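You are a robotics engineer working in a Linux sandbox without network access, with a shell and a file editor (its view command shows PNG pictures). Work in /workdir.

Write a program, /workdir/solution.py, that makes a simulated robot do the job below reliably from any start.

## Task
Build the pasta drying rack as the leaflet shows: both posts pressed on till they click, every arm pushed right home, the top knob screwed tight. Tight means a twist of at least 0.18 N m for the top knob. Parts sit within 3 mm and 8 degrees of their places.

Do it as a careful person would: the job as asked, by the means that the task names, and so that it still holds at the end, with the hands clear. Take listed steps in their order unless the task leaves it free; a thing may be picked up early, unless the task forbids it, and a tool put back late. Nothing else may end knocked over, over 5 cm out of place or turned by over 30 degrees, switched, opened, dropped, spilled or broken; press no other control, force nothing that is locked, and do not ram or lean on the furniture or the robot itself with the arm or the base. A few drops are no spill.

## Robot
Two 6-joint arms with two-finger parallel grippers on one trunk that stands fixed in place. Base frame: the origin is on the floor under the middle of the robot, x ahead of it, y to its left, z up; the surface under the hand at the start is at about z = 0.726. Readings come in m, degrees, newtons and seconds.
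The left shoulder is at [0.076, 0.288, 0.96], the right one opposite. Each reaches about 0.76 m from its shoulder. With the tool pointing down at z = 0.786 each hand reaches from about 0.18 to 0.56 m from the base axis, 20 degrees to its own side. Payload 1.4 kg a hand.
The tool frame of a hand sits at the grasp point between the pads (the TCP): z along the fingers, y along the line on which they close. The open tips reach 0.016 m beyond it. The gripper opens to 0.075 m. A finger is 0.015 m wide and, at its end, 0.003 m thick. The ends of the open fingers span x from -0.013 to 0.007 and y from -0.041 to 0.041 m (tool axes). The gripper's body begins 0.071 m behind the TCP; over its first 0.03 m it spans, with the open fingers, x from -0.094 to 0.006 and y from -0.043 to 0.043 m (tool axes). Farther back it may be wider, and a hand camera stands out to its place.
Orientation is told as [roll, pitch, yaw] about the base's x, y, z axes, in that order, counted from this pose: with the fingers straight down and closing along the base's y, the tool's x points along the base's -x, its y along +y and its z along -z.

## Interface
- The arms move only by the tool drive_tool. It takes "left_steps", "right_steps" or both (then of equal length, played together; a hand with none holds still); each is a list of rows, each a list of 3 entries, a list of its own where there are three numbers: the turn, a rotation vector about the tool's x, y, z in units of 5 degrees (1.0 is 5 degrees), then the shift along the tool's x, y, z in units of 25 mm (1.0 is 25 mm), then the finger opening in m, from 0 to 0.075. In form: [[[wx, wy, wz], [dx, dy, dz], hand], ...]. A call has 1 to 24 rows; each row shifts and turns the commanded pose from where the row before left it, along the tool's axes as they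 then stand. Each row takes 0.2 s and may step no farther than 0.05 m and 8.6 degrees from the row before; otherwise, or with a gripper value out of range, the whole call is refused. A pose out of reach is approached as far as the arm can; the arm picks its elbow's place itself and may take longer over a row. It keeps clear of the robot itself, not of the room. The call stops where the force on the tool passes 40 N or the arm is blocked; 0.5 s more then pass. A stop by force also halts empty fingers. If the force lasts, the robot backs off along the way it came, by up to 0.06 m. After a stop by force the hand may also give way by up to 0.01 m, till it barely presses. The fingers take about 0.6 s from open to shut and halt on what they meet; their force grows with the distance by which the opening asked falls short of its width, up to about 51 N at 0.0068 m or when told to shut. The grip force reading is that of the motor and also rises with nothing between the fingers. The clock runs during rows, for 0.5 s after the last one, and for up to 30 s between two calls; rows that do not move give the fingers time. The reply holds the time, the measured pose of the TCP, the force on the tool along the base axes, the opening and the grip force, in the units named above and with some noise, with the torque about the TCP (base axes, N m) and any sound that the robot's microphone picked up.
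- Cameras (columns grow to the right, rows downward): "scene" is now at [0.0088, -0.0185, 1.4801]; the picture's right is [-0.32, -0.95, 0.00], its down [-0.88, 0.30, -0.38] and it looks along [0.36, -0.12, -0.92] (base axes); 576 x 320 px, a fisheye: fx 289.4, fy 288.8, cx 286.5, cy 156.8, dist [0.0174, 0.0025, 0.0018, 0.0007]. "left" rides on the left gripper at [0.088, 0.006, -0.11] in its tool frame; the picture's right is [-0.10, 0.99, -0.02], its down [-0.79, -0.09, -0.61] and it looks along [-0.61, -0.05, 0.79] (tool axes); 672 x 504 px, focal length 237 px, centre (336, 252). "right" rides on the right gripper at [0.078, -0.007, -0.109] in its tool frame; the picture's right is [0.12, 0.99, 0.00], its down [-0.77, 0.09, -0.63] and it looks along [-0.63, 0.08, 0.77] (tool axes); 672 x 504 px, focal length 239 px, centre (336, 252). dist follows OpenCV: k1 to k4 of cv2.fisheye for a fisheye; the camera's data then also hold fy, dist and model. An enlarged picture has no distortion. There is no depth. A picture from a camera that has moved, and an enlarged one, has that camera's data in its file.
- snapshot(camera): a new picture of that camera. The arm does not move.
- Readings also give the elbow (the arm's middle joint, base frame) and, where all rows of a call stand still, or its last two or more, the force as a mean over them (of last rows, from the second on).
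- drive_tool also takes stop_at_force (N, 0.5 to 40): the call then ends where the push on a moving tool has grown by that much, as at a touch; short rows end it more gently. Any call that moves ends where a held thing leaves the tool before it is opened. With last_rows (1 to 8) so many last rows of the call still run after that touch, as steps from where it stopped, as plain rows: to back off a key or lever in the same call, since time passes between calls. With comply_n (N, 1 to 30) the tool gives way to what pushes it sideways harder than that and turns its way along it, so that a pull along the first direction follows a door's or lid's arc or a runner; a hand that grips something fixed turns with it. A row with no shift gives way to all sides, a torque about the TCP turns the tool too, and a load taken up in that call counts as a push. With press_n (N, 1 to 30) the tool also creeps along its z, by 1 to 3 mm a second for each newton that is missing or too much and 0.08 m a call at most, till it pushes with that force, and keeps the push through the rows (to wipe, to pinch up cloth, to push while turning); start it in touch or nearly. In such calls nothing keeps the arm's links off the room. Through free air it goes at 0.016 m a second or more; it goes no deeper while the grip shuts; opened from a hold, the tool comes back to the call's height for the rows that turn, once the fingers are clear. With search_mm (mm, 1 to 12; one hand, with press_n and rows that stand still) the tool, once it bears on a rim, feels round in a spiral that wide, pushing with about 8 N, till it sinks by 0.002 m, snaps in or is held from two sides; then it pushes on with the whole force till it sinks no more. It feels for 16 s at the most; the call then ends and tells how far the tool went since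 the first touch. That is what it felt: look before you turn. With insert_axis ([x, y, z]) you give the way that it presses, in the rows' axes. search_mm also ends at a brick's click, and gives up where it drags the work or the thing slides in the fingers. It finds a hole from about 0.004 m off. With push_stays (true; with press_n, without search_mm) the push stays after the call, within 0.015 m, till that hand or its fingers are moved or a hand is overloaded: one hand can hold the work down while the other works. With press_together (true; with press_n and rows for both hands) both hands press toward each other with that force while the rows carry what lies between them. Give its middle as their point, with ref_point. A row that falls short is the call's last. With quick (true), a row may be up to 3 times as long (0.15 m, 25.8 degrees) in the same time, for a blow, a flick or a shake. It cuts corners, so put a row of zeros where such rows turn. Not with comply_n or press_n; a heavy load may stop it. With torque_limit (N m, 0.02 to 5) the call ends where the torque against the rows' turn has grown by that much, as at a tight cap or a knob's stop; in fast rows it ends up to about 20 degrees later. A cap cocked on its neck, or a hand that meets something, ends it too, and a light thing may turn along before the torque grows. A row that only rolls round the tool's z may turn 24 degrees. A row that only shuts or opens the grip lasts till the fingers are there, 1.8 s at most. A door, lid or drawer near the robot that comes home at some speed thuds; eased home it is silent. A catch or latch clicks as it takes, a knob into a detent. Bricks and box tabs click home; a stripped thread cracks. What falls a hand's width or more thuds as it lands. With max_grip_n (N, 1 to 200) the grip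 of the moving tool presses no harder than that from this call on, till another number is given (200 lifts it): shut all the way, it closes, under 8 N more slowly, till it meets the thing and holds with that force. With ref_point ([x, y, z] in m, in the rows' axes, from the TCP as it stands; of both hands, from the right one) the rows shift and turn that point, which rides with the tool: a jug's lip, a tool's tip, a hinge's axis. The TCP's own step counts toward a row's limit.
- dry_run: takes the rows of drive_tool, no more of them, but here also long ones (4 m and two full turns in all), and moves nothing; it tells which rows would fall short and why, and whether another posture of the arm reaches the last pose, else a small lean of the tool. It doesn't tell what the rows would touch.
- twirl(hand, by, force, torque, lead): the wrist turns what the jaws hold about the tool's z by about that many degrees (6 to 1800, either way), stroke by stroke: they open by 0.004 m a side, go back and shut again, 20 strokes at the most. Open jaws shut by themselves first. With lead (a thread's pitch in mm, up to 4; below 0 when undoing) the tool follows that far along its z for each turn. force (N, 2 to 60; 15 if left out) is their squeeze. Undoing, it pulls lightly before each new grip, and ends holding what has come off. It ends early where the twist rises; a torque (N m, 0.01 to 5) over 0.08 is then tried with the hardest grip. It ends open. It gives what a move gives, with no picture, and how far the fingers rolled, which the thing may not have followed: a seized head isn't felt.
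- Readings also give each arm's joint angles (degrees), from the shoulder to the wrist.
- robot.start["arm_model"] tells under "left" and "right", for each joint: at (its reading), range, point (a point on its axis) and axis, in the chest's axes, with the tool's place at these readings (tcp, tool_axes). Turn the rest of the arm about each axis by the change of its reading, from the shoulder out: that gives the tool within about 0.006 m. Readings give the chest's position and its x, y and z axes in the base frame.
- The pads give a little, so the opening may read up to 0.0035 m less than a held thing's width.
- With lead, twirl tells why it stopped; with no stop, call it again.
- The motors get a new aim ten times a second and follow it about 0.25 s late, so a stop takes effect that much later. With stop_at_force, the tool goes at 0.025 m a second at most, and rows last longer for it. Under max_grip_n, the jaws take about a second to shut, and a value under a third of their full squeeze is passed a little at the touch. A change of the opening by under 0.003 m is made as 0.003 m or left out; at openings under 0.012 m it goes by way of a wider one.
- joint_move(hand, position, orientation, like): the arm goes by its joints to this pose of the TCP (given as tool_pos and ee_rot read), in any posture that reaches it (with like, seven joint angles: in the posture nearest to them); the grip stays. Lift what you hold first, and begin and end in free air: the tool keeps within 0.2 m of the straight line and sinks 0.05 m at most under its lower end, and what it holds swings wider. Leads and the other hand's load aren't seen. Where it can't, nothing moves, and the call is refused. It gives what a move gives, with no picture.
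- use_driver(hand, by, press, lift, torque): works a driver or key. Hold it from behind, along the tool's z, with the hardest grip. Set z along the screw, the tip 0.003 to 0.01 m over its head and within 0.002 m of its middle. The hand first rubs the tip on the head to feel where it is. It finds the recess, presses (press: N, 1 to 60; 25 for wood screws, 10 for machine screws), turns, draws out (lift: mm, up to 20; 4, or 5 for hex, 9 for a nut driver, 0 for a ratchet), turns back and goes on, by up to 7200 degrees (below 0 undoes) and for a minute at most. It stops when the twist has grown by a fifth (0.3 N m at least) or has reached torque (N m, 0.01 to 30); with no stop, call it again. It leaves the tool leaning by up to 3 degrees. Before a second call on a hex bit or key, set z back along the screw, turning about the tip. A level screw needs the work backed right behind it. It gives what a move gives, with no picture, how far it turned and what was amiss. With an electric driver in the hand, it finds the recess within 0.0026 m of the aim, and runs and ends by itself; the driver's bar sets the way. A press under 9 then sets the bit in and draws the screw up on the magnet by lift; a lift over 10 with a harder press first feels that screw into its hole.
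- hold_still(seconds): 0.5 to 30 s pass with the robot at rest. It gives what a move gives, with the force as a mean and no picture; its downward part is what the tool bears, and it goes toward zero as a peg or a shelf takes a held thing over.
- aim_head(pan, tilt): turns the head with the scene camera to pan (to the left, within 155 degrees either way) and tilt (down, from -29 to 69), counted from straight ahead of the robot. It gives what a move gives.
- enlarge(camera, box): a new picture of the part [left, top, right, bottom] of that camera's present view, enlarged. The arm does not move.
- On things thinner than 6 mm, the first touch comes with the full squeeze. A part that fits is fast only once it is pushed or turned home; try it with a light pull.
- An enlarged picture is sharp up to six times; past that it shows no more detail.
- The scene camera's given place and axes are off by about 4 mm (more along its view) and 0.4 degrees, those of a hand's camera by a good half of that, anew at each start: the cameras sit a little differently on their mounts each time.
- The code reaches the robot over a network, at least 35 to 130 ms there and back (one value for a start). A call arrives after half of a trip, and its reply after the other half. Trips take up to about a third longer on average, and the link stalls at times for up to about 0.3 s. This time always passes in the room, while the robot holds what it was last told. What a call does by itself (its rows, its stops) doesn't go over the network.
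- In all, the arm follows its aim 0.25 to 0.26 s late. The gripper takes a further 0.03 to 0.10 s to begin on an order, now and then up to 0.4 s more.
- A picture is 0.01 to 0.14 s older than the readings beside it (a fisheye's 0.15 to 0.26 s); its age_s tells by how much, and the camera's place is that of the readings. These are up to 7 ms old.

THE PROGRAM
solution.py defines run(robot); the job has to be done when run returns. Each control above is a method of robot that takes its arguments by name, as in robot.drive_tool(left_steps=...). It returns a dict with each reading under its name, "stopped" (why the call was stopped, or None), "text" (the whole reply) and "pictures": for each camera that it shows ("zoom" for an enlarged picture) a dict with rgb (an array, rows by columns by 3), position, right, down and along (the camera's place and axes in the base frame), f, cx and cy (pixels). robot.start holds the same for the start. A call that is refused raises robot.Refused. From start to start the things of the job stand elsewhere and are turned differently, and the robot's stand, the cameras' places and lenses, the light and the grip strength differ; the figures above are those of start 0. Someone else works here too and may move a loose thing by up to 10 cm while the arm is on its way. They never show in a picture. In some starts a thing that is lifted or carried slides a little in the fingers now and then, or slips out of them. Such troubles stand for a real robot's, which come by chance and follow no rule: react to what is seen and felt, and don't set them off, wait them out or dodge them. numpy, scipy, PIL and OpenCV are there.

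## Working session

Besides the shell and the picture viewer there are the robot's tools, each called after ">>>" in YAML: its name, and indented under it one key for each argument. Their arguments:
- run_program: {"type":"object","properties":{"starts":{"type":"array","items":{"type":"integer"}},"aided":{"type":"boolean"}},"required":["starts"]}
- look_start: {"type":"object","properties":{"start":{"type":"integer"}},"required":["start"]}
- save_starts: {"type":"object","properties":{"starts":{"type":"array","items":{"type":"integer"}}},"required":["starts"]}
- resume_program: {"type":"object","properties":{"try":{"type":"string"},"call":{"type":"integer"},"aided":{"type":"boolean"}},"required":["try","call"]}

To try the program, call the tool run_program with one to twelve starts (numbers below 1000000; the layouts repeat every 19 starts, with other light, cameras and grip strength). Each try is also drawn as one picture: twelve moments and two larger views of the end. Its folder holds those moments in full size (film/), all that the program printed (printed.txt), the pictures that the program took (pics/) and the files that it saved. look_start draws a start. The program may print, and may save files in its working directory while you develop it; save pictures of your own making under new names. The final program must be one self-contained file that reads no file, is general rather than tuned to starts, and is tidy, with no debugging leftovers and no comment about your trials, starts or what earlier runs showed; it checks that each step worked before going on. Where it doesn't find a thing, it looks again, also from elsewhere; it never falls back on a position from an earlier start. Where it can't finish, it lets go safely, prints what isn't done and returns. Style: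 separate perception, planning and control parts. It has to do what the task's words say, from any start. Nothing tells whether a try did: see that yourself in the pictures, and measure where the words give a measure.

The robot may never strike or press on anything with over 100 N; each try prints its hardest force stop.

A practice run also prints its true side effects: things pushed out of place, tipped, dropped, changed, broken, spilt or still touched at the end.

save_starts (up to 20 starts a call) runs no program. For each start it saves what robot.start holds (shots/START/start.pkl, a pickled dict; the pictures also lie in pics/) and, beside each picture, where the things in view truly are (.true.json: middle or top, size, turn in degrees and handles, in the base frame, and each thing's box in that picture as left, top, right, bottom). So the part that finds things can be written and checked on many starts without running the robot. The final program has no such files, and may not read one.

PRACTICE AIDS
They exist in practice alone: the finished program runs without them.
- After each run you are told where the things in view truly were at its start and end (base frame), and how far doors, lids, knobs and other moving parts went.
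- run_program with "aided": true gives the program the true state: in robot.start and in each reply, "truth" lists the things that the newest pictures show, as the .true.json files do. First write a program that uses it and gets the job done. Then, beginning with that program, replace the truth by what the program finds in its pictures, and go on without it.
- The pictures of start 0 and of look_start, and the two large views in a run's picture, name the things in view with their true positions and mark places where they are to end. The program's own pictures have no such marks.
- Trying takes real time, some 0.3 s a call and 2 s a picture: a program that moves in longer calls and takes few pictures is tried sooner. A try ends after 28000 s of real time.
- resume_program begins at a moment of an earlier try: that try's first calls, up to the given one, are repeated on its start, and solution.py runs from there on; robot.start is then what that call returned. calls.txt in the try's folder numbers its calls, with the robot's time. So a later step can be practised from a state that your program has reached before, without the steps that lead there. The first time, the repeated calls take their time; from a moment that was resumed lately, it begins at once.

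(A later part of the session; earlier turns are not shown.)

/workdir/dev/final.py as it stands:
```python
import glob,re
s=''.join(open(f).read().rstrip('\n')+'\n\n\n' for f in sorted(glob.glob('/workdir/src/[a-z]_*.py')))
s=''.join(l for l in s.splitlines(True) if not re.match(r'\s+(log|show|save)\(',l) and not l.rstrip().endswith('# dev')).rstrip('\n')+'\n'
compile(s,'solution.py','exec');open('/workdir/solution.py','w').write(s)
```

```bash
cd /workdir && python dev/final.py && wc -l solution.py && cmp solution.py /tmp/solution_run057.py && echo same; cat dev/x3.py; cat dev/steps.py
```

```text
2751 solution.py
same
def run(robot):
    Proxy(robot);job=load('054_start258/pair7');w=job.world;s=job.skills
    hub,two=facing(job)
    mates=s.regrasp(two)
    save(job,'held')
    arms_truth(job,'held')
    twist_test(job,mates,'before')
    for F in (6,10,14,18,22,26):
        for share in (0.4,0.7,1): s.lean(mates,share*F,1*MM)
        arms_truth(job,'F%d'%F)
        for share in (0.5,0): s.lean(mates,share*F,0)
        twist_test(job,mates,'F%d'%F)
    pull(job,mates)
def st(h):
    say(h.name[0],'p',(h.tool.world[:3,3]/MM).round(1),'F',h.force,'w %.1f'%(h.width/MM),'q',(h.joints/DEG).round())
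def sup(fit,*groups): return ' '.join('/'.join('%.2f(%d)'%fit.support(g,p) for p in fit.pictures) for g in groups)
def radii(job):
    r=job.link.robot.snapshot(camera='scene');t=r.get('truth') or []
    t=t['things'] if isinstance(t,dict) else t
    up=[x for x in t if x['centre'][2]>0.86]
    hubs=[np.array(x['centre']) for x in up if 'hub' in x['name']]
    if hubs: log('truth',hubs[0],*['%.1f/%.0f'%(1e3*norm((x['centre']-hubs[0])[:2]),1e3*(x['centre'][2]-hubs[0][2])) for x in up if 'arm' in x['name']])
Mate.aside=np.zeros(3)
def upgrade(job):
    job.world.__dict__.setdefault("mirages",[])
    w=job.world
    for h in w.hands: h.__dict__.setdefault('flex',np.zeros(6));h.__dict__.setdefault('mate',None);h.tool.shape=Hand(h.name,job.link.start).tool.shape;h.fingers[0].shape=finger_shape(1);h.fingers[1].shape=finger_shape(-1)
    w.kit.resize(w.kit.mm/MM)
    for p in w.parts:
        p.__dict__.setdefault('clicked',False)
        if not hasattr(p,'home'):
            p.seat,p.home=None,False
            if isinstance(p.parent,Part): p.seat=min(w.kit.seats(p.kind,p.parent.kind),key=lambda S:norm(gap(inv(S)@p.local)));p.home=True
    if not hasattr(job,'skills'): job.skills=Skills(w,job.eyes,job.planner,job.control);job.site=None
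    job.planner.__dict__.setdefault('failed',[]);job.skills.__dict__.setdefault('latest',[])
def retry(job,f,n=4):
    for k in range(n):
        try:
            if k: job.recover(k==1)
            return f()
        except Trouble as t: say('trouble:',t)
    raise SystemExit
Mate.borne=True
def doubt(self, a, b, point):
    """The largest standard deviation of a point of body a as seen from body b."""
    J = np.zeros((3, 6 * len(self.free)))
    for i, node in enumerate(self.free):
        T, sign = node.world, (node in a.chain()) - (b is not None and node in b.chain())
        J[:, 6 * i:6 * i + 6] = sign * np.c_[T[:3, :3], np.cross(T[:3, :3].T, point - T[:3, 3]).T]
    return np.sqrt(np.linalg.eigvalsh(J @ np.linalg.solve(self.information, J.T))[-1])
Fit.doubt=doubt
Skills.twist=0
_lean=Skills.lean
def _logged_lean(s,mates,force,*a,**k):
    done=_lean(s,mates,force,*a,**k);r=s.control.link.reply
    log("lean", force, done, *[(m.offset / units(1, 1)).round(1) for m in mates], *[np.array(r.get(m.hand.name + "_mean force", r[m.hand.name + "_force"])) for m in mates]);return done
Skills.lean=_logged_lean
def arms_truth(job,tag=''):
    r=job.link.robot.snapshot(camera='scene');t=r.get('truth') or []
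    t=t['things'] if isinstance(t,dict) else t
    up=[x for x in t if x['centre'][2]>0.86]
    for h in [x for x in up if 'hub' in x['name']]:
        out=[]
        for x in up:
            d=(np.array(x['centre'])-h['centre'])*1e3
            if 'arm' in x['name'] and abs(d[2]-6)<20:
                k=np.round((np.degrees(heading(d))-h['yaw'])/60);w=np.radians(h['yaw']+60*k)
                out.append('@%d r%.1f y%.1f z%.0f a%d t%d e%.0f'%(np.degrees(heading(d)),d[0]*np.cos(w)+d[1]*np.sin(w),-d[0]*np.sin(w)+d[1]*np.cos(w),d[2],(x['yaw']-h['yaw']+30)%60-30,x['tilt'],1e3*(x['foot_top_z'][1]-x['foot_top_z'][0])))
        log('TRUTH',tag,h['centre'],h['tilt'],' | '.join(out))
def arms_seen(job,tag=''):
    log('SEEN',tag,' | '.join('@%d '%(heading(p.world[:3,2])/DEG)+'%.1f %.1f %.1f'%tuple(((place(inv(p.seat)@p.local,p.shape.centre)-p.shape.centre)/MM)[[1,0,2]]) for p in job.world.rack if p.kind=='arm'))
def pull(job,mates):
    s=job.skills;h0=[m.height for m in mates]
    for f in (0,1,2,3,4,5,6,8,10,12,14,16,18,20,23,26):
        ok=s.control.press({m.hand:m.tool_at(m.height+1*MM) for m in mates},{m.hand:np.r_[f*m.home[:3,2]*(1,1,0)-0.3*Z,0,0,0] for m in mates})
        r=job.link.reply
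        log('PULL',f,ok,*[(m.offset/units(1,1)).round(1) for m in mates],*[np.array(r.get(m.hand.name+"_mean force",r[m.hand.name+"_force"])) for m in mates])
        arms_truth(job,f)
        if sum(m.height for m in mates)-sum(h0)>9*MM or not ok: break
    s.control.relax(*(m.hand for m in mates))
def facing(job):
    w=job.world;hub=max([p for p in w.rack if p.kind=='hub'],key=lambda p:p.middle[2])
    return hub,{max(w.on(hub,'arm'),key=lambda p:h.side*p.middle[1]):[h] for h in w.hands}
def twist_test(job,mates,tag):
    for sp in (6,-6,0):
        job.skills.lean(mates,0,0,sp*DEG);arms_truth(job,'%s twist %d'%(tag,sp))
```

```bash
cd /workdir && cat src/i_skills.py
```

```text
# ======================================================================================
# Control: handling single parts
# ======================================================================================


class Skills:
    """Steps that move and look in turn. Each raises Trouble if it didn't work."""

    HOME, STROKE, TWIST, IDLE_TWIST = 2.2 * MM, 90 * DEG, 0.26, 0.1

    def __init__(self, world, eyes, planner, control):
        self.world, self.eyes, self.planner, self.control = world, eyes, planner, control
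        self.latest, self.twist = [], 0.0

    def move(self, hand, T):
        hand.tool.local = np.eye(4)
        self.control.travel(hand, hand.solve(T))

    def resting(self, hand):
        return norm(difference(hand.tool.world, self.planner.rest_pose(hand))[:3]) < 0.03

    def rest(self, *hands):
        for hand in hands:
            if not self.resting(hand):
                self.move(hand, self.planner.rest_pose(hand))

    def take(self, *holds):
        """Closes the fingers on loose parts, or on parts of the rack."""
        busy, self.latest = [hold.hand for hold in holds], list(holds)
        self.rest(*(hand for hand in self.world.hands if hand not in busy and not hand.held))
        for hold in holds:
            log("hold", hold.part.kind, hold.hand.name, "%.1f" % hold.cost, mm(hold.grasp)[2], "tilt %.0f" % (np.arctan2(-hold.grasp[2, 0], hold.grasp[2, 2]) / DEG % 360), "%.0f" % (hold.opening / MM), hold.part.middle)
            hold.part.world, hold.hand.opening = hold.origin, hold.opening
            self.move(hold.hand, hover(hold.part, hold.origin @ hold.grasp))
        if holds[0].part.parent:
            self.check(busy)
        goals = {}
        for hold in holds:
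            part = hold.part
            if part.parent is None and not self.eyes.locate(hold.hand, part):
                raise Trouble(f"the {part.kind} isn't where it was")
            goals[hold.hand] = part.world @ (np.eye(4) if part.kind == "hub" else respun(part.world, hold.origin)) @ hold.grasp
        self.control.glide(goals)
        self.control.settle(goals, units((1.5, 1, 1.5), 2))
        self.control.grip({hand: 0 for hand in goals})
        log("take", part.kind, *[(mm(inv(T) @ hand.tool.world), hand.width) for hand, T in goals.items()])
        missed = [hold for hold in holds if not self.grips(hold.hand, hold.part)]
        if missed:
            self.latest = missed
            raise Trouble(f"the fingers missed the {part.kind}")

    def grips(self, hand, part):
        """Whether the fingers stand as they do on this part. The pads give more on a wide, round one."""
        width = CARRYING[part.kind].width * self.world.kit.mm
        return 0.85 * width - 2 * MM < hand.width < width + 2 * MM

    def let_go(self, *hands):
        self.control.grip({hand: min(Hand.OPEN, hand.width + 16 * MM) for hand in hands})
        for hand in hands:
            hand.held = hand.mate = None
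        self.control.glide({hand: self.planner.retreat(hand) for hand in hands})

    def pick(self, *holds):
        if holds:
            self.take(*holds)
            for hold in holds:
                hold.hand.carry(hold.part)
            self.control.glide({hold.hand: shift(HOVER * Z) @ hold.hand.tool.world for hold in holds})
        for hold in holds:
            self.inspect(hold.hand)

    def inspect(self, hand, anew=False):
        if not self.grips(hand, hand.held) or not self.eyes.in_hand(hand, anew):
            raise Trouble(f"the {hand.held.kind} has slipped")

    def put_down(self, hand, goal):
        part = hand.held
        tool_at = lambda height: shift(height * Z) @ goal @ inv(part.local)
        unload = {hand: np.r_[-9.81 * Kit.MASS[part.kind] * Z, 0 * Z]}
        self.move(hand, tool_at(HOVER))
        if hand.width < 4 * MM:
            raise Trouble(f"the {part.kind} has slipped")
        self.eyes.in_hand(hand)
        self.control.glide({hand: tool_at(5 * MM)})
        self.control.settle({hand: tool_at(3 * MM)}, tries=3)
        self.control.press({hand: tool_at(-3 * MM)}, unload)
        self.control.press({hand: hand.tool.world}, unload)
        part.attach(None)
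        part.world = goal
        self.let_go(hand)

    def relay(self, hold):
        """Lays a loose part elsewhere."""
        self.pick(hold)
        self.put_down(hold.hand, hold.goal)
        if not self.eyes.locate(hold.hand, hold.part, 3):
            raise Trouble(f"the {hold.part.kind} isn't where it was put")

    def check(self, hands, across=2):
        if not self.eyes.rack(hands, across):
            raise Trouble("the rack isn't as it was")

    def look(self, mate, across=2, steady=False):
        if not self.grips(mate.hand, mate.part):
            raise Trouble(f"the {mate.part.kind} has slipped")
        if not self.eyes.mating(mate, across, steady):
            mate.hand.tool.local = np.eye(4)
            self.inspect(mate.hand, True)
            if not self.eyes.mating(mate, 6):
                raise Trouble(f"the {mate.part.kind} and its seat aren't both seen")

    def align(self, mate):
        """Brings a held part onto the axis of its seat, just short of touching."""
        self.control.glide({mate.hand: mate.tool_at(mate.entry + 6 * MM)})
        for gap_mm in (3, 2, 2, 2):
            self.control.settle({mate.hand: mate.tool_at(mate.entry + gap_mm * MM)}, units((0.6, 0.6, 1.2), 2))
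            self.look(mate)
            if norm(mate.offset[:2]) < 0.8 * MM and norm(mate.offset[3:]) < 2.5 * DEG:
                break

    def lean(self, mates, force, ahead, spin=0, twist=0):
        goals = {mate.hand: mate.tool_at(max(mate.height - ahead, min(mate.height, -3 * MM)), spin) for mate in mates}
        return self.control.press(goals, {mate.hand: -np.kron((force, twist), mate.home[:3, 2]) for mate in mates})

    def present(self, hand, under, errand):
        """Brings the held part before a seat on the part under it. Returns the two as a mate."""
        goal = self.planner.best_goal(hand, errand)
        if goal is None:
            raise Trouble(f"the {hand.held.kind} can't be brought to its seat as it is held")
        mate = Mate(hand, under, errand.seats[[T is goal for T in errand.goals].index(True)])
        self.move(hand, mate.tool_at(mate.entry + STAND_OFF))
        self.inspect(hand)
        return mate

    def feel_in(self, mate, depth, force, wiggle):
        """Lets an aligned part touch its seat, and works it in by so much with a light push and a twist to and fro."""
        for _ in range(3):
            if mate.depth < 2 * MM:
                step = self.control.correction(mate.hand, mate.tool_at(mate.height - 2.5 * MM), units((0.6, 0.6, 0.8), 2))[-1]
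                self.control.tap({mate.hand: step}, False)
                log("creep", (mate.offset / units(1, 1)).round(1))
        for _ in range(2):
            for share, spin in ((0, 0), (0.5, wiggle), (1, -wiggle)):
                if mate.depth < max(depth + 1.5 * MM, 4.5 * MM):
                    self.lean([mate], share * force, 3 * MM, spin)
            self.lean([mate], 0, 0, mate.offset[5])
            self.look(mate, 3, True)
            if mate.depth > depth:
                return True
        return False

    def stuck(self, mate):
        """Draws a held part just clear of its seat. Tells whether it stays in all the same."""
        if mate.depth < -3 * MM:
            return False
        self.control.glide({mate.hand: mate.drawn_back(6 * MM)})
        if not self.eyes.mating(mate, 6) or mate.depth < 1.9 * MM:
            return False
        self.control.relax(mate.hand)
        return True

    def enter(self, mate):
        """Starts a part into its seat. After a miss it draws back for a fresh look and twists farther; then it aims aside."""
        hand, hand.mate = mate.hand, mate
        depth_mm, force, *wiggles = {"arm": (2.8, 1.5, 0, 0), "knob": (1.9, 3, 25, 25)}.get(mate.part.kind, (5, 4, 2, 26))
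        for misses, aside_mm in enumerate((0, 0, 1.3, -1.3, 2.4, -2.4)):
            self.look(mate)
            mate.aside = aside_mm * MM * mate.blind_way
            self.align(mate)
            if self.feel_in(mate, depth_mm * MM, force, wiggles[misses % 2] * DEG) or self.stuck(mate):
                mate.aside, mate.borne = np.zeros(3), mate.part.kind != "arm"
                return
            self.control.glide({hand: mate.drawn_back(STAND_OFF)})
            self.inspect(hand)
        raise Trouble(f"the {mate.part.kind} doesn't go in")

    def push(self, mate, most):
        """Pushes a part along its axis, harder whenever it hardly moves, till it clicks. Returns the force that it came to."""
        force, borne = 2, 0
        with contextlib.suppress(Trouble):
            for _ in range(40):
                before, ahead = mate.height, 4 * MM if force < 8 else 2 * MM
                if force > most or mate.part.clicked or before < -12 * MM or not self.lean([mate], force, ahead):
                    break
                force, borne = force + 4 * (before - mate.height < 1.5 * MM), force
            for share in (0.5, 0):
                self.lean([mate], share * borne, 0)
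        return borne

    def work_in(self, mates, hard=False, rounds=10):
        """Pushes two opposite arms toward each other and twists them to and fro. Tells whether they stopped under a firm push.

        Where the hands seem to go on beyond home, the fingers are sliding along the arms.
        """
        force, rise, most, slide = (16, 3, 22, 5 * MM) if hard else (12, 1, 16, 1 * MM)
        left, stalled = [np.inf, np.inf], False
        for mate in mates:
            mate.borne = True
        try:
            for share in (0.3, 0.65):
                self.lean(mates, share * force, 2 * MM)
            while not stalled and len(left) < 2 + rounds and force > 5 and np.ptp([mate.height for mate in mates]) < 15 * MM:
                if all(self.lean(mates, force, 2 * MM, spin * DEG) for spin in (10, -10)):
                    left.append(sum(mate.height for mate in mates))
                    force, stalled = min(force + rise, most), left[-3] - left[-1] < 2 * MM or left[-2] < -slide
                else:
                    force = most = force - 2
            for share in (0.8, 0.4, 0):
                self.lean(mates, share * force, 0)
        except Trouble:
            self.control.relax(*(mate.hand for mate in mates))
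        return stalled and force >= 10

    def deepen_holds(self, mates):
        """Where only the finger tips hold a started arm, pushes the pair in till the holes bear it, and grips deeper."""
        shallow = [mate for mate in mates if mate.overreach < 4.5 * MM]
        if shallow:
            self.work_in(mates, rounds=1)
        for mate in shallow:
            self.look(mate, 4)
            if mate.depth > 6 * MM:
                hand, stays = mate.hand, mate.part.world
                goal = {hand: shift((9 * MM - mate.overreach) * mate.inward) @ hand.tool.world}
                self.control.grip({hand: hand.width + 10 * MM})
                self.control.glide(goal)
                self.control.settle(goal, tries=3)
                self.control.grip({hand: 0})
                mate.part.world = stays
                self.inspect(hand)
                log("deepened", "%.1f" % (mate.overreach / MM))

    def wind_back(self, mate):
        """Opens the fingers round the knob and swings them back for a new stroke. Returns how far the rack has turned."""
        hand, knob, foot = mate.hand, mate.part, self.world.foot
        facing = lambda T: inv(mate.under.world) @ frame(T[:3, 2], T[:3, 3] - hand.kinematics.base, T[:3, 3])
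        height, before = mate.height, foot.world
        self.control.grip({hand: hand.width + 14 * MM})
        mate.seat, knob.local = facing(mate.home), inv(self.planner.screwing_grasp())
        self.control.glide({hand: mate.tool_at(height, self.STROKE / 2)}, 0.6)
        knob.parent, knob.seat, knob.local = mate.under, mate.seat, mate.seat @ shift(height * Z)
        self.check([hand], 3)
        mate.seat = facing(mate.home)
        return difference(foot.world, before)[5]

    def regrip(self, mate, spin):
        hand, knob = mate.hand, mate.part
        knob.world = mate.home @ shift(mate.height * Z) @ turn(2, spin)
        goal = {hand: knob.world @ self.planner.screwing_grasp()}
        if spin != self.STROKE / 2:
            self.control.glide(goal)
        self.control.settle(goal, units((1.5, 1, 1.5), 2), 3)
        self.control.grip({hand: 0})
        knob.attach(hand.tool)
        if not self.grips(hand, knob):
            raise Trouble("the fingers missed the knob")

    def stroke(self, mate, spot):
        """Turns the knob by one stroke, drawing the rack back toward its spot if it has crept. Returns the twist that it took."""
        crept = (self.world.foot.middle - spot) * (1, 1, 0)
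        mate.aside = -crept * 8 * MM / max(norm(crept), 16 * MM)
        self.lean([mate], 6, 0.5 * MM, -self.STROKE / 2)
        twist = mate.hand.torque[2]
        self.lean([mate], 0, 0, mate.offset[5])
        mate.aside = np.zeros(3)
        return twist

    def screw(self, mate):
        """Runs the knob down till it sinks no more or the rack turns along, then tightens it. Tells whether it is tight."""
        idle, heights, forces, spot = [], [np.inf] * 5, [16, 16, 18, 18, 20, 20], self.world.foot.middle
        while forces and len(idle) < 45:
            turned = self.wind_back(mate)
            heights.append(mate.height)
            if idle and (abs(turned) > 6 * DEG or heights[-6] - heights[-1] < 0.3 * MM):
                self.regrip(mate, 30 * DEG)
                if self.tighten(mate, forces.pop(0), np.median(idle + [self.IDLE_TWIST] * 3)):
                    return True
            else:
                self.regrip(mate, self.STROKE / 2)
                idle.append(self.stroke(mate, spot))
        return False

    def tighten(self, mate, force, idle):
        """Bears down so that the rack can't turn, and turns the knob on until the twist has grown enough over the idle one.

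        The joints' friction shows in that reading too, so it is believed only after a good way.
        """
        twists, tight = [], False
        for share in (0.3, 0.65, 1):
            self.lean([mate], share * force, 0, mate.offset[5])
        for spin in range(26, -40, -4):
            if not tight and self.lean([mate], force, 0, spin * DEG, 0.8 * self.TWIST):
                twists.append(mate.hand.torque[2] - idle)
                self.twist = np.mean(twists[-3:])
                tight = len(twists) >= 7 and self.twist >= self.TWIST
        log("tighten", force, idle, np.round(twists, 2))
        for share in (1, 0.65, 0.3, 0):
            self.lean([mate], share * force, 0, mate.offset[5])
        return tight

    def release(self, *mates):
        for mate in mates:
            part, height = mate.part, np.clip(mate.height, 0, mate.entry)
            part.parent, part.seat, part.local = mate.under, mate.seat, mate.seat @ shift(height * Z)
        self.let_go(*(mate.hand for mate in mates))

    def gauge(self, *mates):
        """Lets go of parts in their seats, measures how deep they sit, and takes the hands away."""
        hands = [mate.hand for mate in mates]
        self.release(*mates)
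        self.check(hands, 4)
        self.rest(*hands)
        if not all(mate.part.gauged and mate.part.offset[2] < self.HOME for mate in mates):
            self.check([])

    def seize(self, *holds):
        """Takes hold of parts that are in their seats. Returns them as mates."""
        self.take(*holds)
        for hold in holds:
            part, under = hold.part, hold.part.parent
            seat = part.seat @ respun(part.seat, part.local)
            hold.hand.carry(part)
            hold.hand.mate = Mate(hold.hand, under, seat, True)
        return [hold.hand.mate for hold in holds]

    def regrasp(self, parts):
        """Takes hold of each of these parts in its seat, with one of the hands given for it."""
        holds = [self.planner.choose(part, Errand(hands, [part.world]), PRESSING[part.kind]) for part, hands in parts.items()]
        if None in holds:
            raise Trouble("a part of the rack can't be reached")
        return self.seize(*holds) if holds else []

    def swing(self, hold):
        """Turns and slides the whole rack by one of its parts."""
        hand, part, foot = hold.hand, hold.part, self.world.foot
        mate, = self.seize(hold)
        start, pivot = part.world, foot.world @ shift((part.middle - foot.middle) * Z)
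        self.control.glide({hand: hold.goal @ inv(part.local)}, 0.4)
        self.control.settle({hand: hold.goal @ inv(part.local)}, units(3, 2), 3)
        self.control.relax(hand)
        went = difference(part.world @ inv(start) @ pivot, pivot)
        foot.world = shift(*went[:2], 0) @ foot.world @ turn(2, went[5])
        part.world = mate.home
        self.release(mate)
        self.check([hand], 5)
        self.rest(hand)

    def free(self, hand, keep):
        """Draws a hand back after a trouble. A part in its seat stays there; any other is laid down unless it is kept."""
        part, mate = hand.held, hand.mate
        if mate and (mate.borne or hand.width < 4 * MM or self.stuck(mate)):
            self.release(mate)
        elif part is None or hand.width < 4 * MM:
            self.world.forget(part)
            self.let_go(hand)
        else:
            if mate:
                self.control.glide({hand: mate.drawn_back(STAND_OFF)}, 0.1)
                hand.mate = None
            if not keep:
                self.put_down(hand, self.planner.way_back(hand))
```

```bash
cd /workdir && cat src/j_job.py
```

```text
# ======================================================================================
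# The job
# ======================================================================================


class Job:
    """The leaflet's steps. Each does only what is still undone, so after any trouble the build is simply begun again."""

    def __init__(self, robot):
        self.world = World(robot.start)
        self.link = Link(robot, self.world)
        self.planner = Planner(self.world)
        self.eyes = Eyes(self.link, self.world)
        self.control = Controller(self.link, self.world, self.planner)
        self.skills = Skills(self.world, self.eyes, self.planner, self.control)
        self.site = None

    def prepare(self):
        """Finds the work, and the errors of the arms and the cameras."""
        world = self.world
        for hand in world.hands:
            self.control.jump(hand, hand.solve(self.planner.rest_pose(hand, 0)))
        self.eyes.aim(0)
        self.eyes.find_board(self.eyes.tiles())
        for hand in world.hands:
            self.control.jump(hand, hand.solve(self.planner.rest_pose(hand)))
        for pan in (0, 15, -15):
            self.eyes.aim(pan)
            tiles = self.eyes.first_survey()
            if tiles:
                break
        else:
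            raise Trouble("the board and the foot aren't seen")
        sights = {hand: [] for hand in world.hands}
        for hand in world.hands:
            for joints in self.planner.lookouts(hand, 6):
                self.control.travel(hand, joints)
                view = self.eyes.sight(hand, 30)
                sights[hand] += [view] * (view is not None)
                hand.rezero()
            self.skills.rest(hand)
        self.eyes.calibrate(tiles, sights)
        log("calibrated", [len(v) for v in sights.values()], "scale %.4f" % (world.kit.mm / MM), *[(h.zero / DEG).round(1) for h in world.hands], self.eyes.missing())
        self.search()
        self.site = self.planner.site()

    def provide(self, kind, errand, spoken_for=()):
        """A hold by which a loose part of this kind can be brought to a goal. If need be, one is first laid elsewhere."""
        world, sides = self.world, [hand.side for hand in errand.hands]
        for detours in range(5):
            parts = [part for part in world.loose(kind) if part not in spoken_for]
            parts.sort(key=lambda part: norm(part.middle - self.site[:3, 3]))
            parts = [part for part in parts if np.sign(place(inv(self.site), part.middle)[1]) in sides] or parts
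            hold = self.planner.direct(parts, errand)
            cost = hold.cost if hold else np.inf
            detour = self.planner.detour(parts, errand, cost + 2) if cost > Planner.AWKWARD and detours < 4 else None
            if detour is None:
                break
            self.skills.relay(detour)
        if hold is None:
            for part in () if any(map(self.uncover, parts)) else parts:
                world.doubt(part)
            raise Trouble(f"no {kind} could be taken where it lay")
        return hold

    def lay_aside(self, part):
        """Lays a loose part away from the rack. Tells whether there was a way."""
        hold = self.planner.choose(part, self.planner.aside(part, part.world, self.world.hands), MOVING[part.kind])
        if hold:
            self.skills.relay(hold)
        return hold is not None

    def uncover(self, part):
        """Gets a loose part out from under the rack's arms. Tells whether there was a way."""
        for _ in range(3):
            hold = self.planner.move_off(part)
            if hold is None:
                break
            self.skills.swing(hold)
            if self.lay_aside(part):
                return True
        return False

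    def place_foot(self):
        world = self.world
        if world.foot is None:
            raise Trouble("the foot isn't seen")
        if len(world.rack) == 1 and norm(world.foot.world[:2, 3] - self.site[:2, 3]) > 20 * MM:
            errand = Errand(world.hands, [self.site @ turn(2, yaw * DEG) for yaw in range(30, 360, 60)], HOVER * Z)
            self.skills.relay(self.provide("foot", errand))

    def clear_site(self):
        """Lays aside the parts that would be out of reach under the rack's arms."""
        world = self.world
        for part in world.loose("knob") + world.loose("short post") + world.loose("hub"):
            if norm((part.middle - world.foot.middle)[:2]) < 0.175:
                self.lay_aside(part)

    def stack(self, kind, under):
        """Sets a post, a hub or the knob on the part under it, and brings it home."""
        world, skills = self.world, self.skills
        if not world.on(under, kind):
            errand = Errand.onto(under, kind, world.kit.seats(kind, under.kind), world.hands)
            hold = self.provide(kind, errand)
            skills.pick(hold)
            mate = skills.present(hold.hand, under, errand)
            skills.enter(mate)
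            self.seat(mate, False)
        part, = world.on(under, kind)
        if not part.home:
            self.seat(*skills.regrasp({part: world.hands}), True)
        if not part.home:
            raise Trouble(f"the {kind} doesn't go home")
        return part

    def seat(self, mate, again):
        """A knob has to be tight, and a post has to click, unless it stays right down under a second hard push."""
        part, skills = mate.part, self.skills
        if part.kind == "knob":
            sure, force = skills.screw(mate), 0
        else:
            force = skills.push(mate, 8 if part.kind == "hub" else 34)
            sure = part.clicked or part.kind == "hub"
        skills.gauge(mate)
        part.home = part.offset[2] < skills.HOME if sure else again and force >= 30 and part.offset[2] < skills.HOME / 2
        save(self, part.kind[:4] + str(len(self.world.rack)))

    def face(self, hub, hole):
        """Turns the rack on its site until this hole faces the left hand."""
        for _ in range(5):
            angle = wrap(heading(self.site[:3, 1]) - heading(hub.world[:3, 0]) - hole * np.pi / 3)
            slide = (self.site - hub.world)[:3, 3] * (1, 1, 0)
            log("face", angle / DEG, slide / MM)
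            if abs(angle) < 6 * DEG and norm(slide) < 25 * MM:
                return
            slide *= min(1, 30 * MM / norm(slide))
            goals = [shift(slide) @ hub.world @ turn(2, np.clip(angle, -most * DEG, most * DEG)) for most in (70, 35)]
            hold = self.planner.choose(hub, Errand(self.world.hands, goals, costs=(0, 5)), PRESSING["hub"])
            if hold is None:
                return
            self.skills.swing(hold)

    def fetch_arms(self, hub, errands):
        """Has each of these hands bring an arm before its hole. They pick them up at once where there is room."""
        holds = {}
        for hand, errand in errands.items():
            if not hand.held:
                holds[hand] = self.provide("arm", errand, [hold.part for hold in holds.values()])
        if len(holds) == 2 and sum(hand.side * hold.part.middle[1] for hand, hold in holds.items()) > 0.22:
            self.skills.pick(*holds.values())
        for hand in holds:
            if not hand.held:
                self.skills.rest(self.world.other(hand))
                self.skills.pick(holds[hand])
        return [self.skills.present(hand, hub, errand) for hand, errand in errands.items()]

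    def pair(self, hub, first):
        """Pushes arms into two opposite holes at once, so that each hand bears the push of the other."""
        world, skills = self.world, self.skills
        self.face(hub, first)
        errands, started = {}, {}
        for hand, hole in zip(world.hands, (first, (first + 3) % 6)):
            if world.arm_in(hub, hole):
                started[world.arm_in(hub, hole)] = [hand]
            else:
                seats = [world.kit.seats("arm", "hub")[hole] @ turn(2, spin * DEG) for spin in (0, -10, 10)]
                errands[hand] = Errand.onto(hub, "arm", seats, [hand])
        mates = self.fetch_arms(hub, errands)
        for mate in mates:
            skills.enter(mate)
        mates += skills.regrasp(started)
        skills.deepen_holds(mates)
        stalled = skills.work_in(mates, hard=not errands)
        skills.gauge(*mates)
        for mate in mates:
            mate.part.home = stalled and mate.part.offset[2] < skills.HOME
        log("pair", stalled, *[(mate.part.offset / units(1, 1)).round(1) for mate in mates])
        save(self, "pair%d" % len(world.rack))

    def fill(self, hub):
        """Gives a hub its six arms."""
        world = self.world
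        for _ in range(7):
            arms = [world.arm_in(hub, hole) for hole in range(6)]
            holes = [hole for hole in range(6) if not all(arm and arm.home for arm in arms[hole % 3::3])]
            if not holes:
                return
            if len(world.rack) == 3:
                self.clear_site()
            self.pair(hub, min(holes, key=lambda k: angle_between((hub.world @ world.kit.mouth(k))[:3, 2], self.site[:3, 1])))
        raise Trouble("an arm doesn't go home")

    def build(self):
        self.place_foot()
        post = self.stack("long post", self.world.foot)
        self.fill(self.stack("hub", post))
        stub = self.stack("short post", post)
        self.fill(self.stack("hub", stub))
        self.stack("knob", stub)

    def search(self):
        """Looks for parts that are missing: with the head turned, and then from the hands."""
        world, eyes = self.world, self.eyes
        if eyes.missing():
            for pan in (30, -30):
                eyes.aim(pan)
                eyes.complete(Survey(world, eyes.tiles()))
            eyes.aim(0)
        for hand in world.hands:
            for joints in self.planner.lookouts(hand, 4) if eyes.missing() and not hand.held else ():
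                self.control.travel(hand, joints)
                view = eyes.sight(hand)
                if view:
                    eyes.complete(Survey(world, view[:1]))
            self.skills.rest(hand)

    def withdraw(self, keep=False):
        """Lets go and takes the hands out of the way; one that is stuck tries again after the other. Tells whether that worked.

        With keep, a hand may hold on to a drying arm.
        """
        busy = [hand for hand in self.world.hands if hand.held or not self.skills.resting(hand)]
        for hand in busy * 3:
                if hand in busy:
                    self.control.relax(*busy)
                    self.skills.free(hand, keep and hand.held is not None and hand.held.kind == "arm")
                    self.skills.rest(hand)
                    busy.remove(hand)
        return not busy

    def recover(self, keep):
        """Gets the hands clear and finds out how things stand."""
        self.planner.failed += self.skills.latest
        self.skills.latest = []
        self.eyes.find_rack(self.eyes.tiles())
        if not self.withdraw(keep):
            raise Trouble("a hand can't be got clear")
        self.eyes.resurvey()
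        self.search()
        log("recovered", self.eyes.missing())

    def undone(self):
        counts = {kind: count - sum(p.kind == kind and p.home for p in self.world.parts) for kind, count in Kit.COUNT.items()}
        return ", ".join(f"{count} x {kind}" for kind, count in counts.items() if count and kind != "foot")

    def report(self):
        """What was found on the finished rack, or else what is still to do."""
        if self.undone():
            return f"Not done, still to be fitted: {self.undone()}."
        seated = [part for part in self.world.rack if part.parent]
        clicks = sum(part.clicked for part in seated if part.kind.endswith("post"))
        proud = max(part.offset[2] for part in seated)
        return (f"The rack is built: {clicks} posts clicked, the knob took {self.skills.twist:.2f} N m, "
                f"and no part stands over {proud / MM:.1f} mm proud of its seat.")

    def work(self):
        """Builds the rack, taking stock after each trouble. Gives up when troubles go on without any headway."""
        setbacks, before = 0, None
        while setbacks < 7:
            try:
                if self.site is None:
                    self.prepare()
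                elif setbacks:
                    self.recover(setbacks == 1)
                self.build()
                return
            except Exception as trouble:
                print(f"Setback: {trouble}.")
                log("Trouble:", trouble if isinstance(trouble, Trouble) else __import__("traceback").format_exc())
                save(self, "trouble%d" % DEV["n"])
                setbacks, before = 1 + setbacks * (self.undone() == before), self.undone()


def run(robot):
    job = Job(robot)
    job.work()
    job.withdraw()
    print(job.report())
```

```bash
cd /workdir && cat src/h_control.py; sed -n '/^class Mate/,/^class [A-Z]/p' src/g_planning.py
```

```text
# ======================================================================================
# Control: driving the soft arms
# ======================================================================================


class Link:
    """Passes calls to the robot, and each reply's readings on to the world."""

    def __init__(self, robot, world):
        self.robot, self.world = robot, world
        self.start = self.reply = robot.start

    def call(self, name, **arguments):
        try:
            reply = getattr(self.robot, name)(**arguments)
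        except self.robot.Refused as refusal:
            raise Trouble(f"the robot refused {name}: {refusal}") from None
        if "left_tool_pos" in reply:
            self.reply = reply
            for hand in self.world.hands:
                hand.update(reply)
        for hand in self.world.hands:
            if hand.mate and any(sound in str(reply.get("heard")) for sound in ("snap", "click")):
                hand.held.clicked = True
        return reply


class Controller:
    """Moves the arms. It keeps track of each commanded pose, from which the rows of a call go on."""

    FRICTION = np.array([0.43, 0.38, 0.5, 0.62, 0.66, 0.6]) * DEG
    SCATTER = np.array([0.2, 0.17, 0.2, 0.13, 0.08, 0.08]) * DEG
    STRETCHED = np.array([0, 0.6, 0.6, 0.2, 0, 0]) * DEG
    STIFFNESS = np.array([80.0, 80.0, 80.0, 10.0, 10.0, 10.0])
    FLEX, MOST_WINDUP = 0.06, 27 * DEG

    def __init__(self, link, world, planner):
        self.link, self.world, self.planner = link, world, planner

    @staticmethod
    def strides(hand, path):
        """The steps between rows of joints, where 1 is the longest that a row may take."""
        poses = hand.kinematics.forward(path)
        steps = inv(poses[:-1]) @ poses[1:]
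        return np.maximum(norm(steps[:, :3, 3]) / 0.045, norm(rot_log(steps)) / (7.5 * DEG)) + 1e-9

    def play(self, paths):
        """Commands each hand through its rows of joints, all together."""
        count = max(map(len, paths.values()))
        paths = {hand: np.array([self.commanded(hand), *path] + [path[-1]] * (count - len(path))) for hand, path in paths.items()}
        pieces = np.ceil(np.max([self.strides(*item) for item in paths.items()], 0) / 1.03).astype(int)
        divided = lambda path: np.vstack([np.linspace(a, b, n + 1)[1:] for a, b, n in zip(path, path[1:], pieces)])
        poses = {hand: hand.kinematics.forward(divided(path)) for hand, path in paths.items()}
        for first in range(0, pieces.sum(), 24):
            self._drive({hand: [hand.aim, *poses[hand][first:first + 24]] for hand in poses})

    def _drive(self, poses):
        """One call that steps each hand through its poses. After a row out of reach, the command stays at the row before."""
        steps = {}
        for hand, chain in poses.items():
            gaps = [gap(inv(A) @ B).round(9) / units(25, 5) for A, B in zip(chain, chain[1:])]
            steps[hand.name + "_steps"] = [[step[3:].tolist(), step[:3].tolist(), float(hand.opening)] for step in gaps]
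        reply = self.link.call("drive_tool", **steps)
        balked = {hand: int(re.search(r"\d+", text)[0]) for hand in poses for key, text in reply.items()
                  if key.startswith(hand.name + " hand out of reach")}
        for hand, chain in poses.items():
            hand.aim, hand.flex = (hand.reading, np.zeros(6)) if reply["stopped"] else (chain[balked.get(hand, 0) - 1], hand.flex)
        mishap = next((key for key in reply if "leant on" in key), reply["stopped"])
        if mishap or any(norm(difference(poses[hand][-1], hand.reading) / units(12, 6)) > 1 for hand in balked):
            raise Trouble(mishap or "a pose was out of reach")
        for hand in balked:
            self.jump(hand, hand.joints)

    def jump(self, hand, joints):
        """Lets the robot find its own way to these joints, which sets the commanded pose anew."""
        T = hand.kinematics.forward(joints)
        angles = Rotation.from_matrix(T[:3, :3] @ np.diag([-1.0, 1.0, -1.0])).as_euler("xyz", degrees=True)
        self.link.call("joint_move", hand=hand.name, position=T[:3, 3].tolist(), orientation=angles.tolist(),
                       like=np.insert(joints / DEG, 2, 0).tolist())
        hand.aim = T

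    def lead(self, hand, joints, ways, spring=0):
        """How far the command has to run ahead of joints that move these ways (-1 to 1), against friction and sag.

        spring is how far each joint's spring is to be wound up besides, to push on something.
        """
        own = hand.kinematics.weight(joints) / self.STIFFNESS
        mass = Kit.MASS[hand.held.kind] if hand.held else 0
        load = -9.81 * mass * hand.kinematics.jacobian(joints)[2] / self.STIFFNESS - spring
        return (self.FRICTION + 0.15 * np.abs(own + load)) * ways - 0.025 * own - load

    def rows(self, hand, waypoints, pace):
        """Rows along joint waypoints that start and end gently; pace 1 is the longest step allowed."""
        dense = np.vstack([leg(a, b, 0.5 * DEG) for a, b in zip(waypoints, waypoints[1:])])
        way, speed = np.r_[0, np.cumsum(self.strides(hand, dense))], [1.0]
        while sum(speed) * pace < way[-1]:
            count = len(speed) + 1
            speed = [min(1.0, (i + 1) / 3, (count - i) / 3) for i in range(count)]
        marks = np.cumsum(speed) / sum(speed) * way[-1]
        return np.array([np.interp(marks, way, column) for column in dense.T]).T

    def commanded(self, hand):
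        return hand.kinematics.inverse(hand.aim)

    def travel(self, hand, goal):
        """Takes an arm to these joints by a free route."""
        route = self.planner.route(hand, goal)
        rows = self.rows(hand, [self.commanded(hand)] + route[1:], 0.7 if hand.held else 1.0)
        self.play({hand: rows})
        self.jump(hand, goal + self.lead(hand, goal, np.clip((goal - hand.joints) / (0.4 * DEG), -0.8, 0.8)))

    @staticmethod
    def line(hand, T, count):
        """So many rows of joints that take the tool to this pose, with what it holds going straight."""
        ends = hand.tool.world @ hand.point, T @ hand.point
        return hand.solve(np.array([blend(*ends, t) for t in np.linspace(0, 1, count)]) @ inv(hand.point))

    def glide(self, goals, pace=0.25):
        """Moves each hand's tool in a straight line to its goal."""
        paths = {}
        for hand, T in goals.items():
            line = self.line(hand, T, 16)
            margins = hand.kinematics.margin(line)
            if margins.min() < min(margins[0], 0) - 1.5 * DEG:
                raise Trouble(f"the {hand.name} hand can't reach along its line")
            rows = self.rows(hand, line, pace)
            ways = np.clip(np.diff(np.r_[line[:1], rows], axis=0) / (0.1 * DEG), -1, 1)
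            led = [q + self.lead(hand, q, way) for q, way in zip(rows, ways)]
            paths[hand] = [*led, led[-1], rows[-1]]
        self.play(paths)

    def correction(self, hand, T, leeway):
        """How far a tool is from its goal in leeways, now and after a tap, and the steps of the fewest joints for that tap.

        leeway tells what it may be off along and round the axes of the held part, or else of the tool.
        """
        now, goal = hand.tool.world @ hand.point, T @ hand.point
        weigh = np.kron(np.eye(2), goal[:3, :3].T) / leeway[:, None]
        slopes, miss = weigh @ hand.kinematics.jacobian(hand.joints, now[:3, 3]), weigh @ difference(goal, now)
        scatter = self.SCATTER + self.STRETCHED * min(1, np.exp((48 * DEG - hand.joints[2]) / (12 * DEG)))
        options = []
        for used in list(itertools.product((0, 1), repeat=6))[1:]:
            step = np.linalg.lstsq(np.r_[slopes * used, np.eye(6) / (10 * DEG)], np.r_[miss, np.zeros(6)], rcond=None)[0]
            left, noise = norm(miss - slopes @ step), norm(norm(slopes.T) * scatter * used)
            options.append((np.hypot(3 * left, noise), np.hypot(left, noise), step * used))
        return norm(miss), *min(options, key=lambda option: option[0])[1:]

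    def tap(self, steps, learn=True):
        """Knocks joints over their friction by these steps, and learns how hard a knock that takes."""
        before, paths = {hand: hand.joints for hand in steps}, {}
        for hand, step in steps.items():
            q, ways = hand.joints, np.sign(step) * np.where(step > 0, *hand.stiction)
            knock = q + self.lead(hand, q, ways) + step + np.clip(0.2 * step, -0.2 * DEG, 0.2 * DEG)
            paths[hand] = [knock, knock, q + step + self.lead(hand, q, 0)]
        self.play(paths)
        for hand, step in steps.items() if learn else ():
            went = (hand.joints - before[hand]) * np.sign(step)
            lack = np.where(went < 0.04 * DEG, np.maximum(np.abs(step), 0.13 * DEG), 0.5 * (np.abs(step) - went))
            change = np.clip(lack / (self.lead(hand, hand.joints, 1) - self.lead(hand, hand.joints, 0)), -0.2, 0.3)
            hand.stiction = np.clip(hand.stiction + change * np.array([step > 0, step < 0]), 0.5, 3)

    def settle(self, goals, leeway=units(1.5, 2), tries=8):
        """Taps the joints until each tool is within the leeway of its goal, or as near as taps will bring it."""
        for k in range(tries):
            fixes = {hand: self.correction(hand, T, leeway) for hand, T in goals.items()}
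            steps = {hand: step for hand, (miss, after, step) in fixes.items() if miss > max(1, after * (0.5 + k / tries))}
            if not steps:
                break
            self.tap(steps)

    def press(self, goals, loads):
        """Leans each tool toward its goal, where it would put this force and torque on the held part's end.

        Each joint is a spring, so each is commanded beyond its place by its own share of the load.
        Returns False, without moving, where the joints can't be wound up so far.
        """
        paths, springs = {}, {}
        count = 2 + int(max(norm(difference(T, hand.tool.world)[3:]) for hand, T in goals.items()) / (3 * DEG))
        for hand, T in goals.items():
            line, paths[hand] = self.line(hand, T, count), []
            for before, joints in zip(line, line[1:]):
                point = (hand.pose_at(joints) @ hand.point)[:3, 3]
                spring = springs[hand] = hand.kinematics.jacobian(joints, point).T @ loads[hand] / self.STIFFNESS
                windup = self.lead(hand, joints, np.clip((joints - before) / (0.25 * DEG), -0.8, 0.8), spring)
                paths[hand].append(joints + windup + self.FLEX * spring - hand.flex)
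                if not np.abs(windup).max() < self.MOST_WINDUP or hand.kinematics.margin(paths[hand][-1]) < -1.5 * DEG:
                    return False
        for hand, path in paths.items():
            hand.flex = self.FLEX * springs[hand]
            paths[hand] = [(self.commanded(hand) + path[0]) / 2, *path, path[-1], path[-1]]
        self.play(paths)
        return True

    def relax(self, *hands):
        """Ends any push of these hands, all at once."""
        self.press({hand: hand.tool.world for hand in hands}, dict.fromkeys(hands, np.zeros(6)))

    def grip(self, openings):
        for hand, opening in openings.items():
            hand.opening = opening
        self.play({hand: [self.commanded(hand)] * 3 for hand in openings})


class Mate:
    """A held part and the seat that it is to take on the part under it; borne tells that it would stay there if let go."""

    def __init__(self, hand, under, seat, borne=False):
        self.hand, self.part, self.under = hand, hand.held, under
        self.seat, self.entry = seat, under.kit.entry(hand.held.kind, under.kind)
        self.aside, self.borne = np.zeros(3), borne

    @property
    def home(self):
        """The pose that is aimed at: the seat, or a little aside of it."""
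        return shift(self.aside) @ self.under.world @ self.seat

    @property
    def blind_way(self):
        """The way across the seat's axis along which the hand's camera judges worst."""
        return frame(self.home[:3, 2], place(self.home, self.entry * Z) - self.hand.camera.world[:3, 3])[:3, 0]

    @property
    def offset(self):
        return gap(inv(self.home) @ self.part.world)

    @property
    def height(self):
        """How far the part still has to go along its axis."""
        return self.offset[2]

    @property
    def depth(self):
        """How far the part is in."""
        return self.entry - self.height

    @property
    def inward(self):
        """The way across the part's axis in which the fingers point."""
        return frame(self.part.world[:3, 2], self.hand.tool.world[:3, 2])[:3, 0]

    @property
    def overreach(self):
        """How far the finger tips pass the part's axis."""
        return (place(self.hand.tool.world, 16 * MM * Z) - self.part.middle) @ self.inward

    def tool_at(self, height, spin=0):
        return self.home @ shift(height * Z) @ turn(2, spin) @ inv(self.part.local)

    def drawn_back(self, clear):
        """The tool's pose, moved along the axis until the part is so far clear of its seat."""
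        return shift((self.depth + clear) * self.home[:3, 2]) @ self.hand.tool.world


class Style:
```

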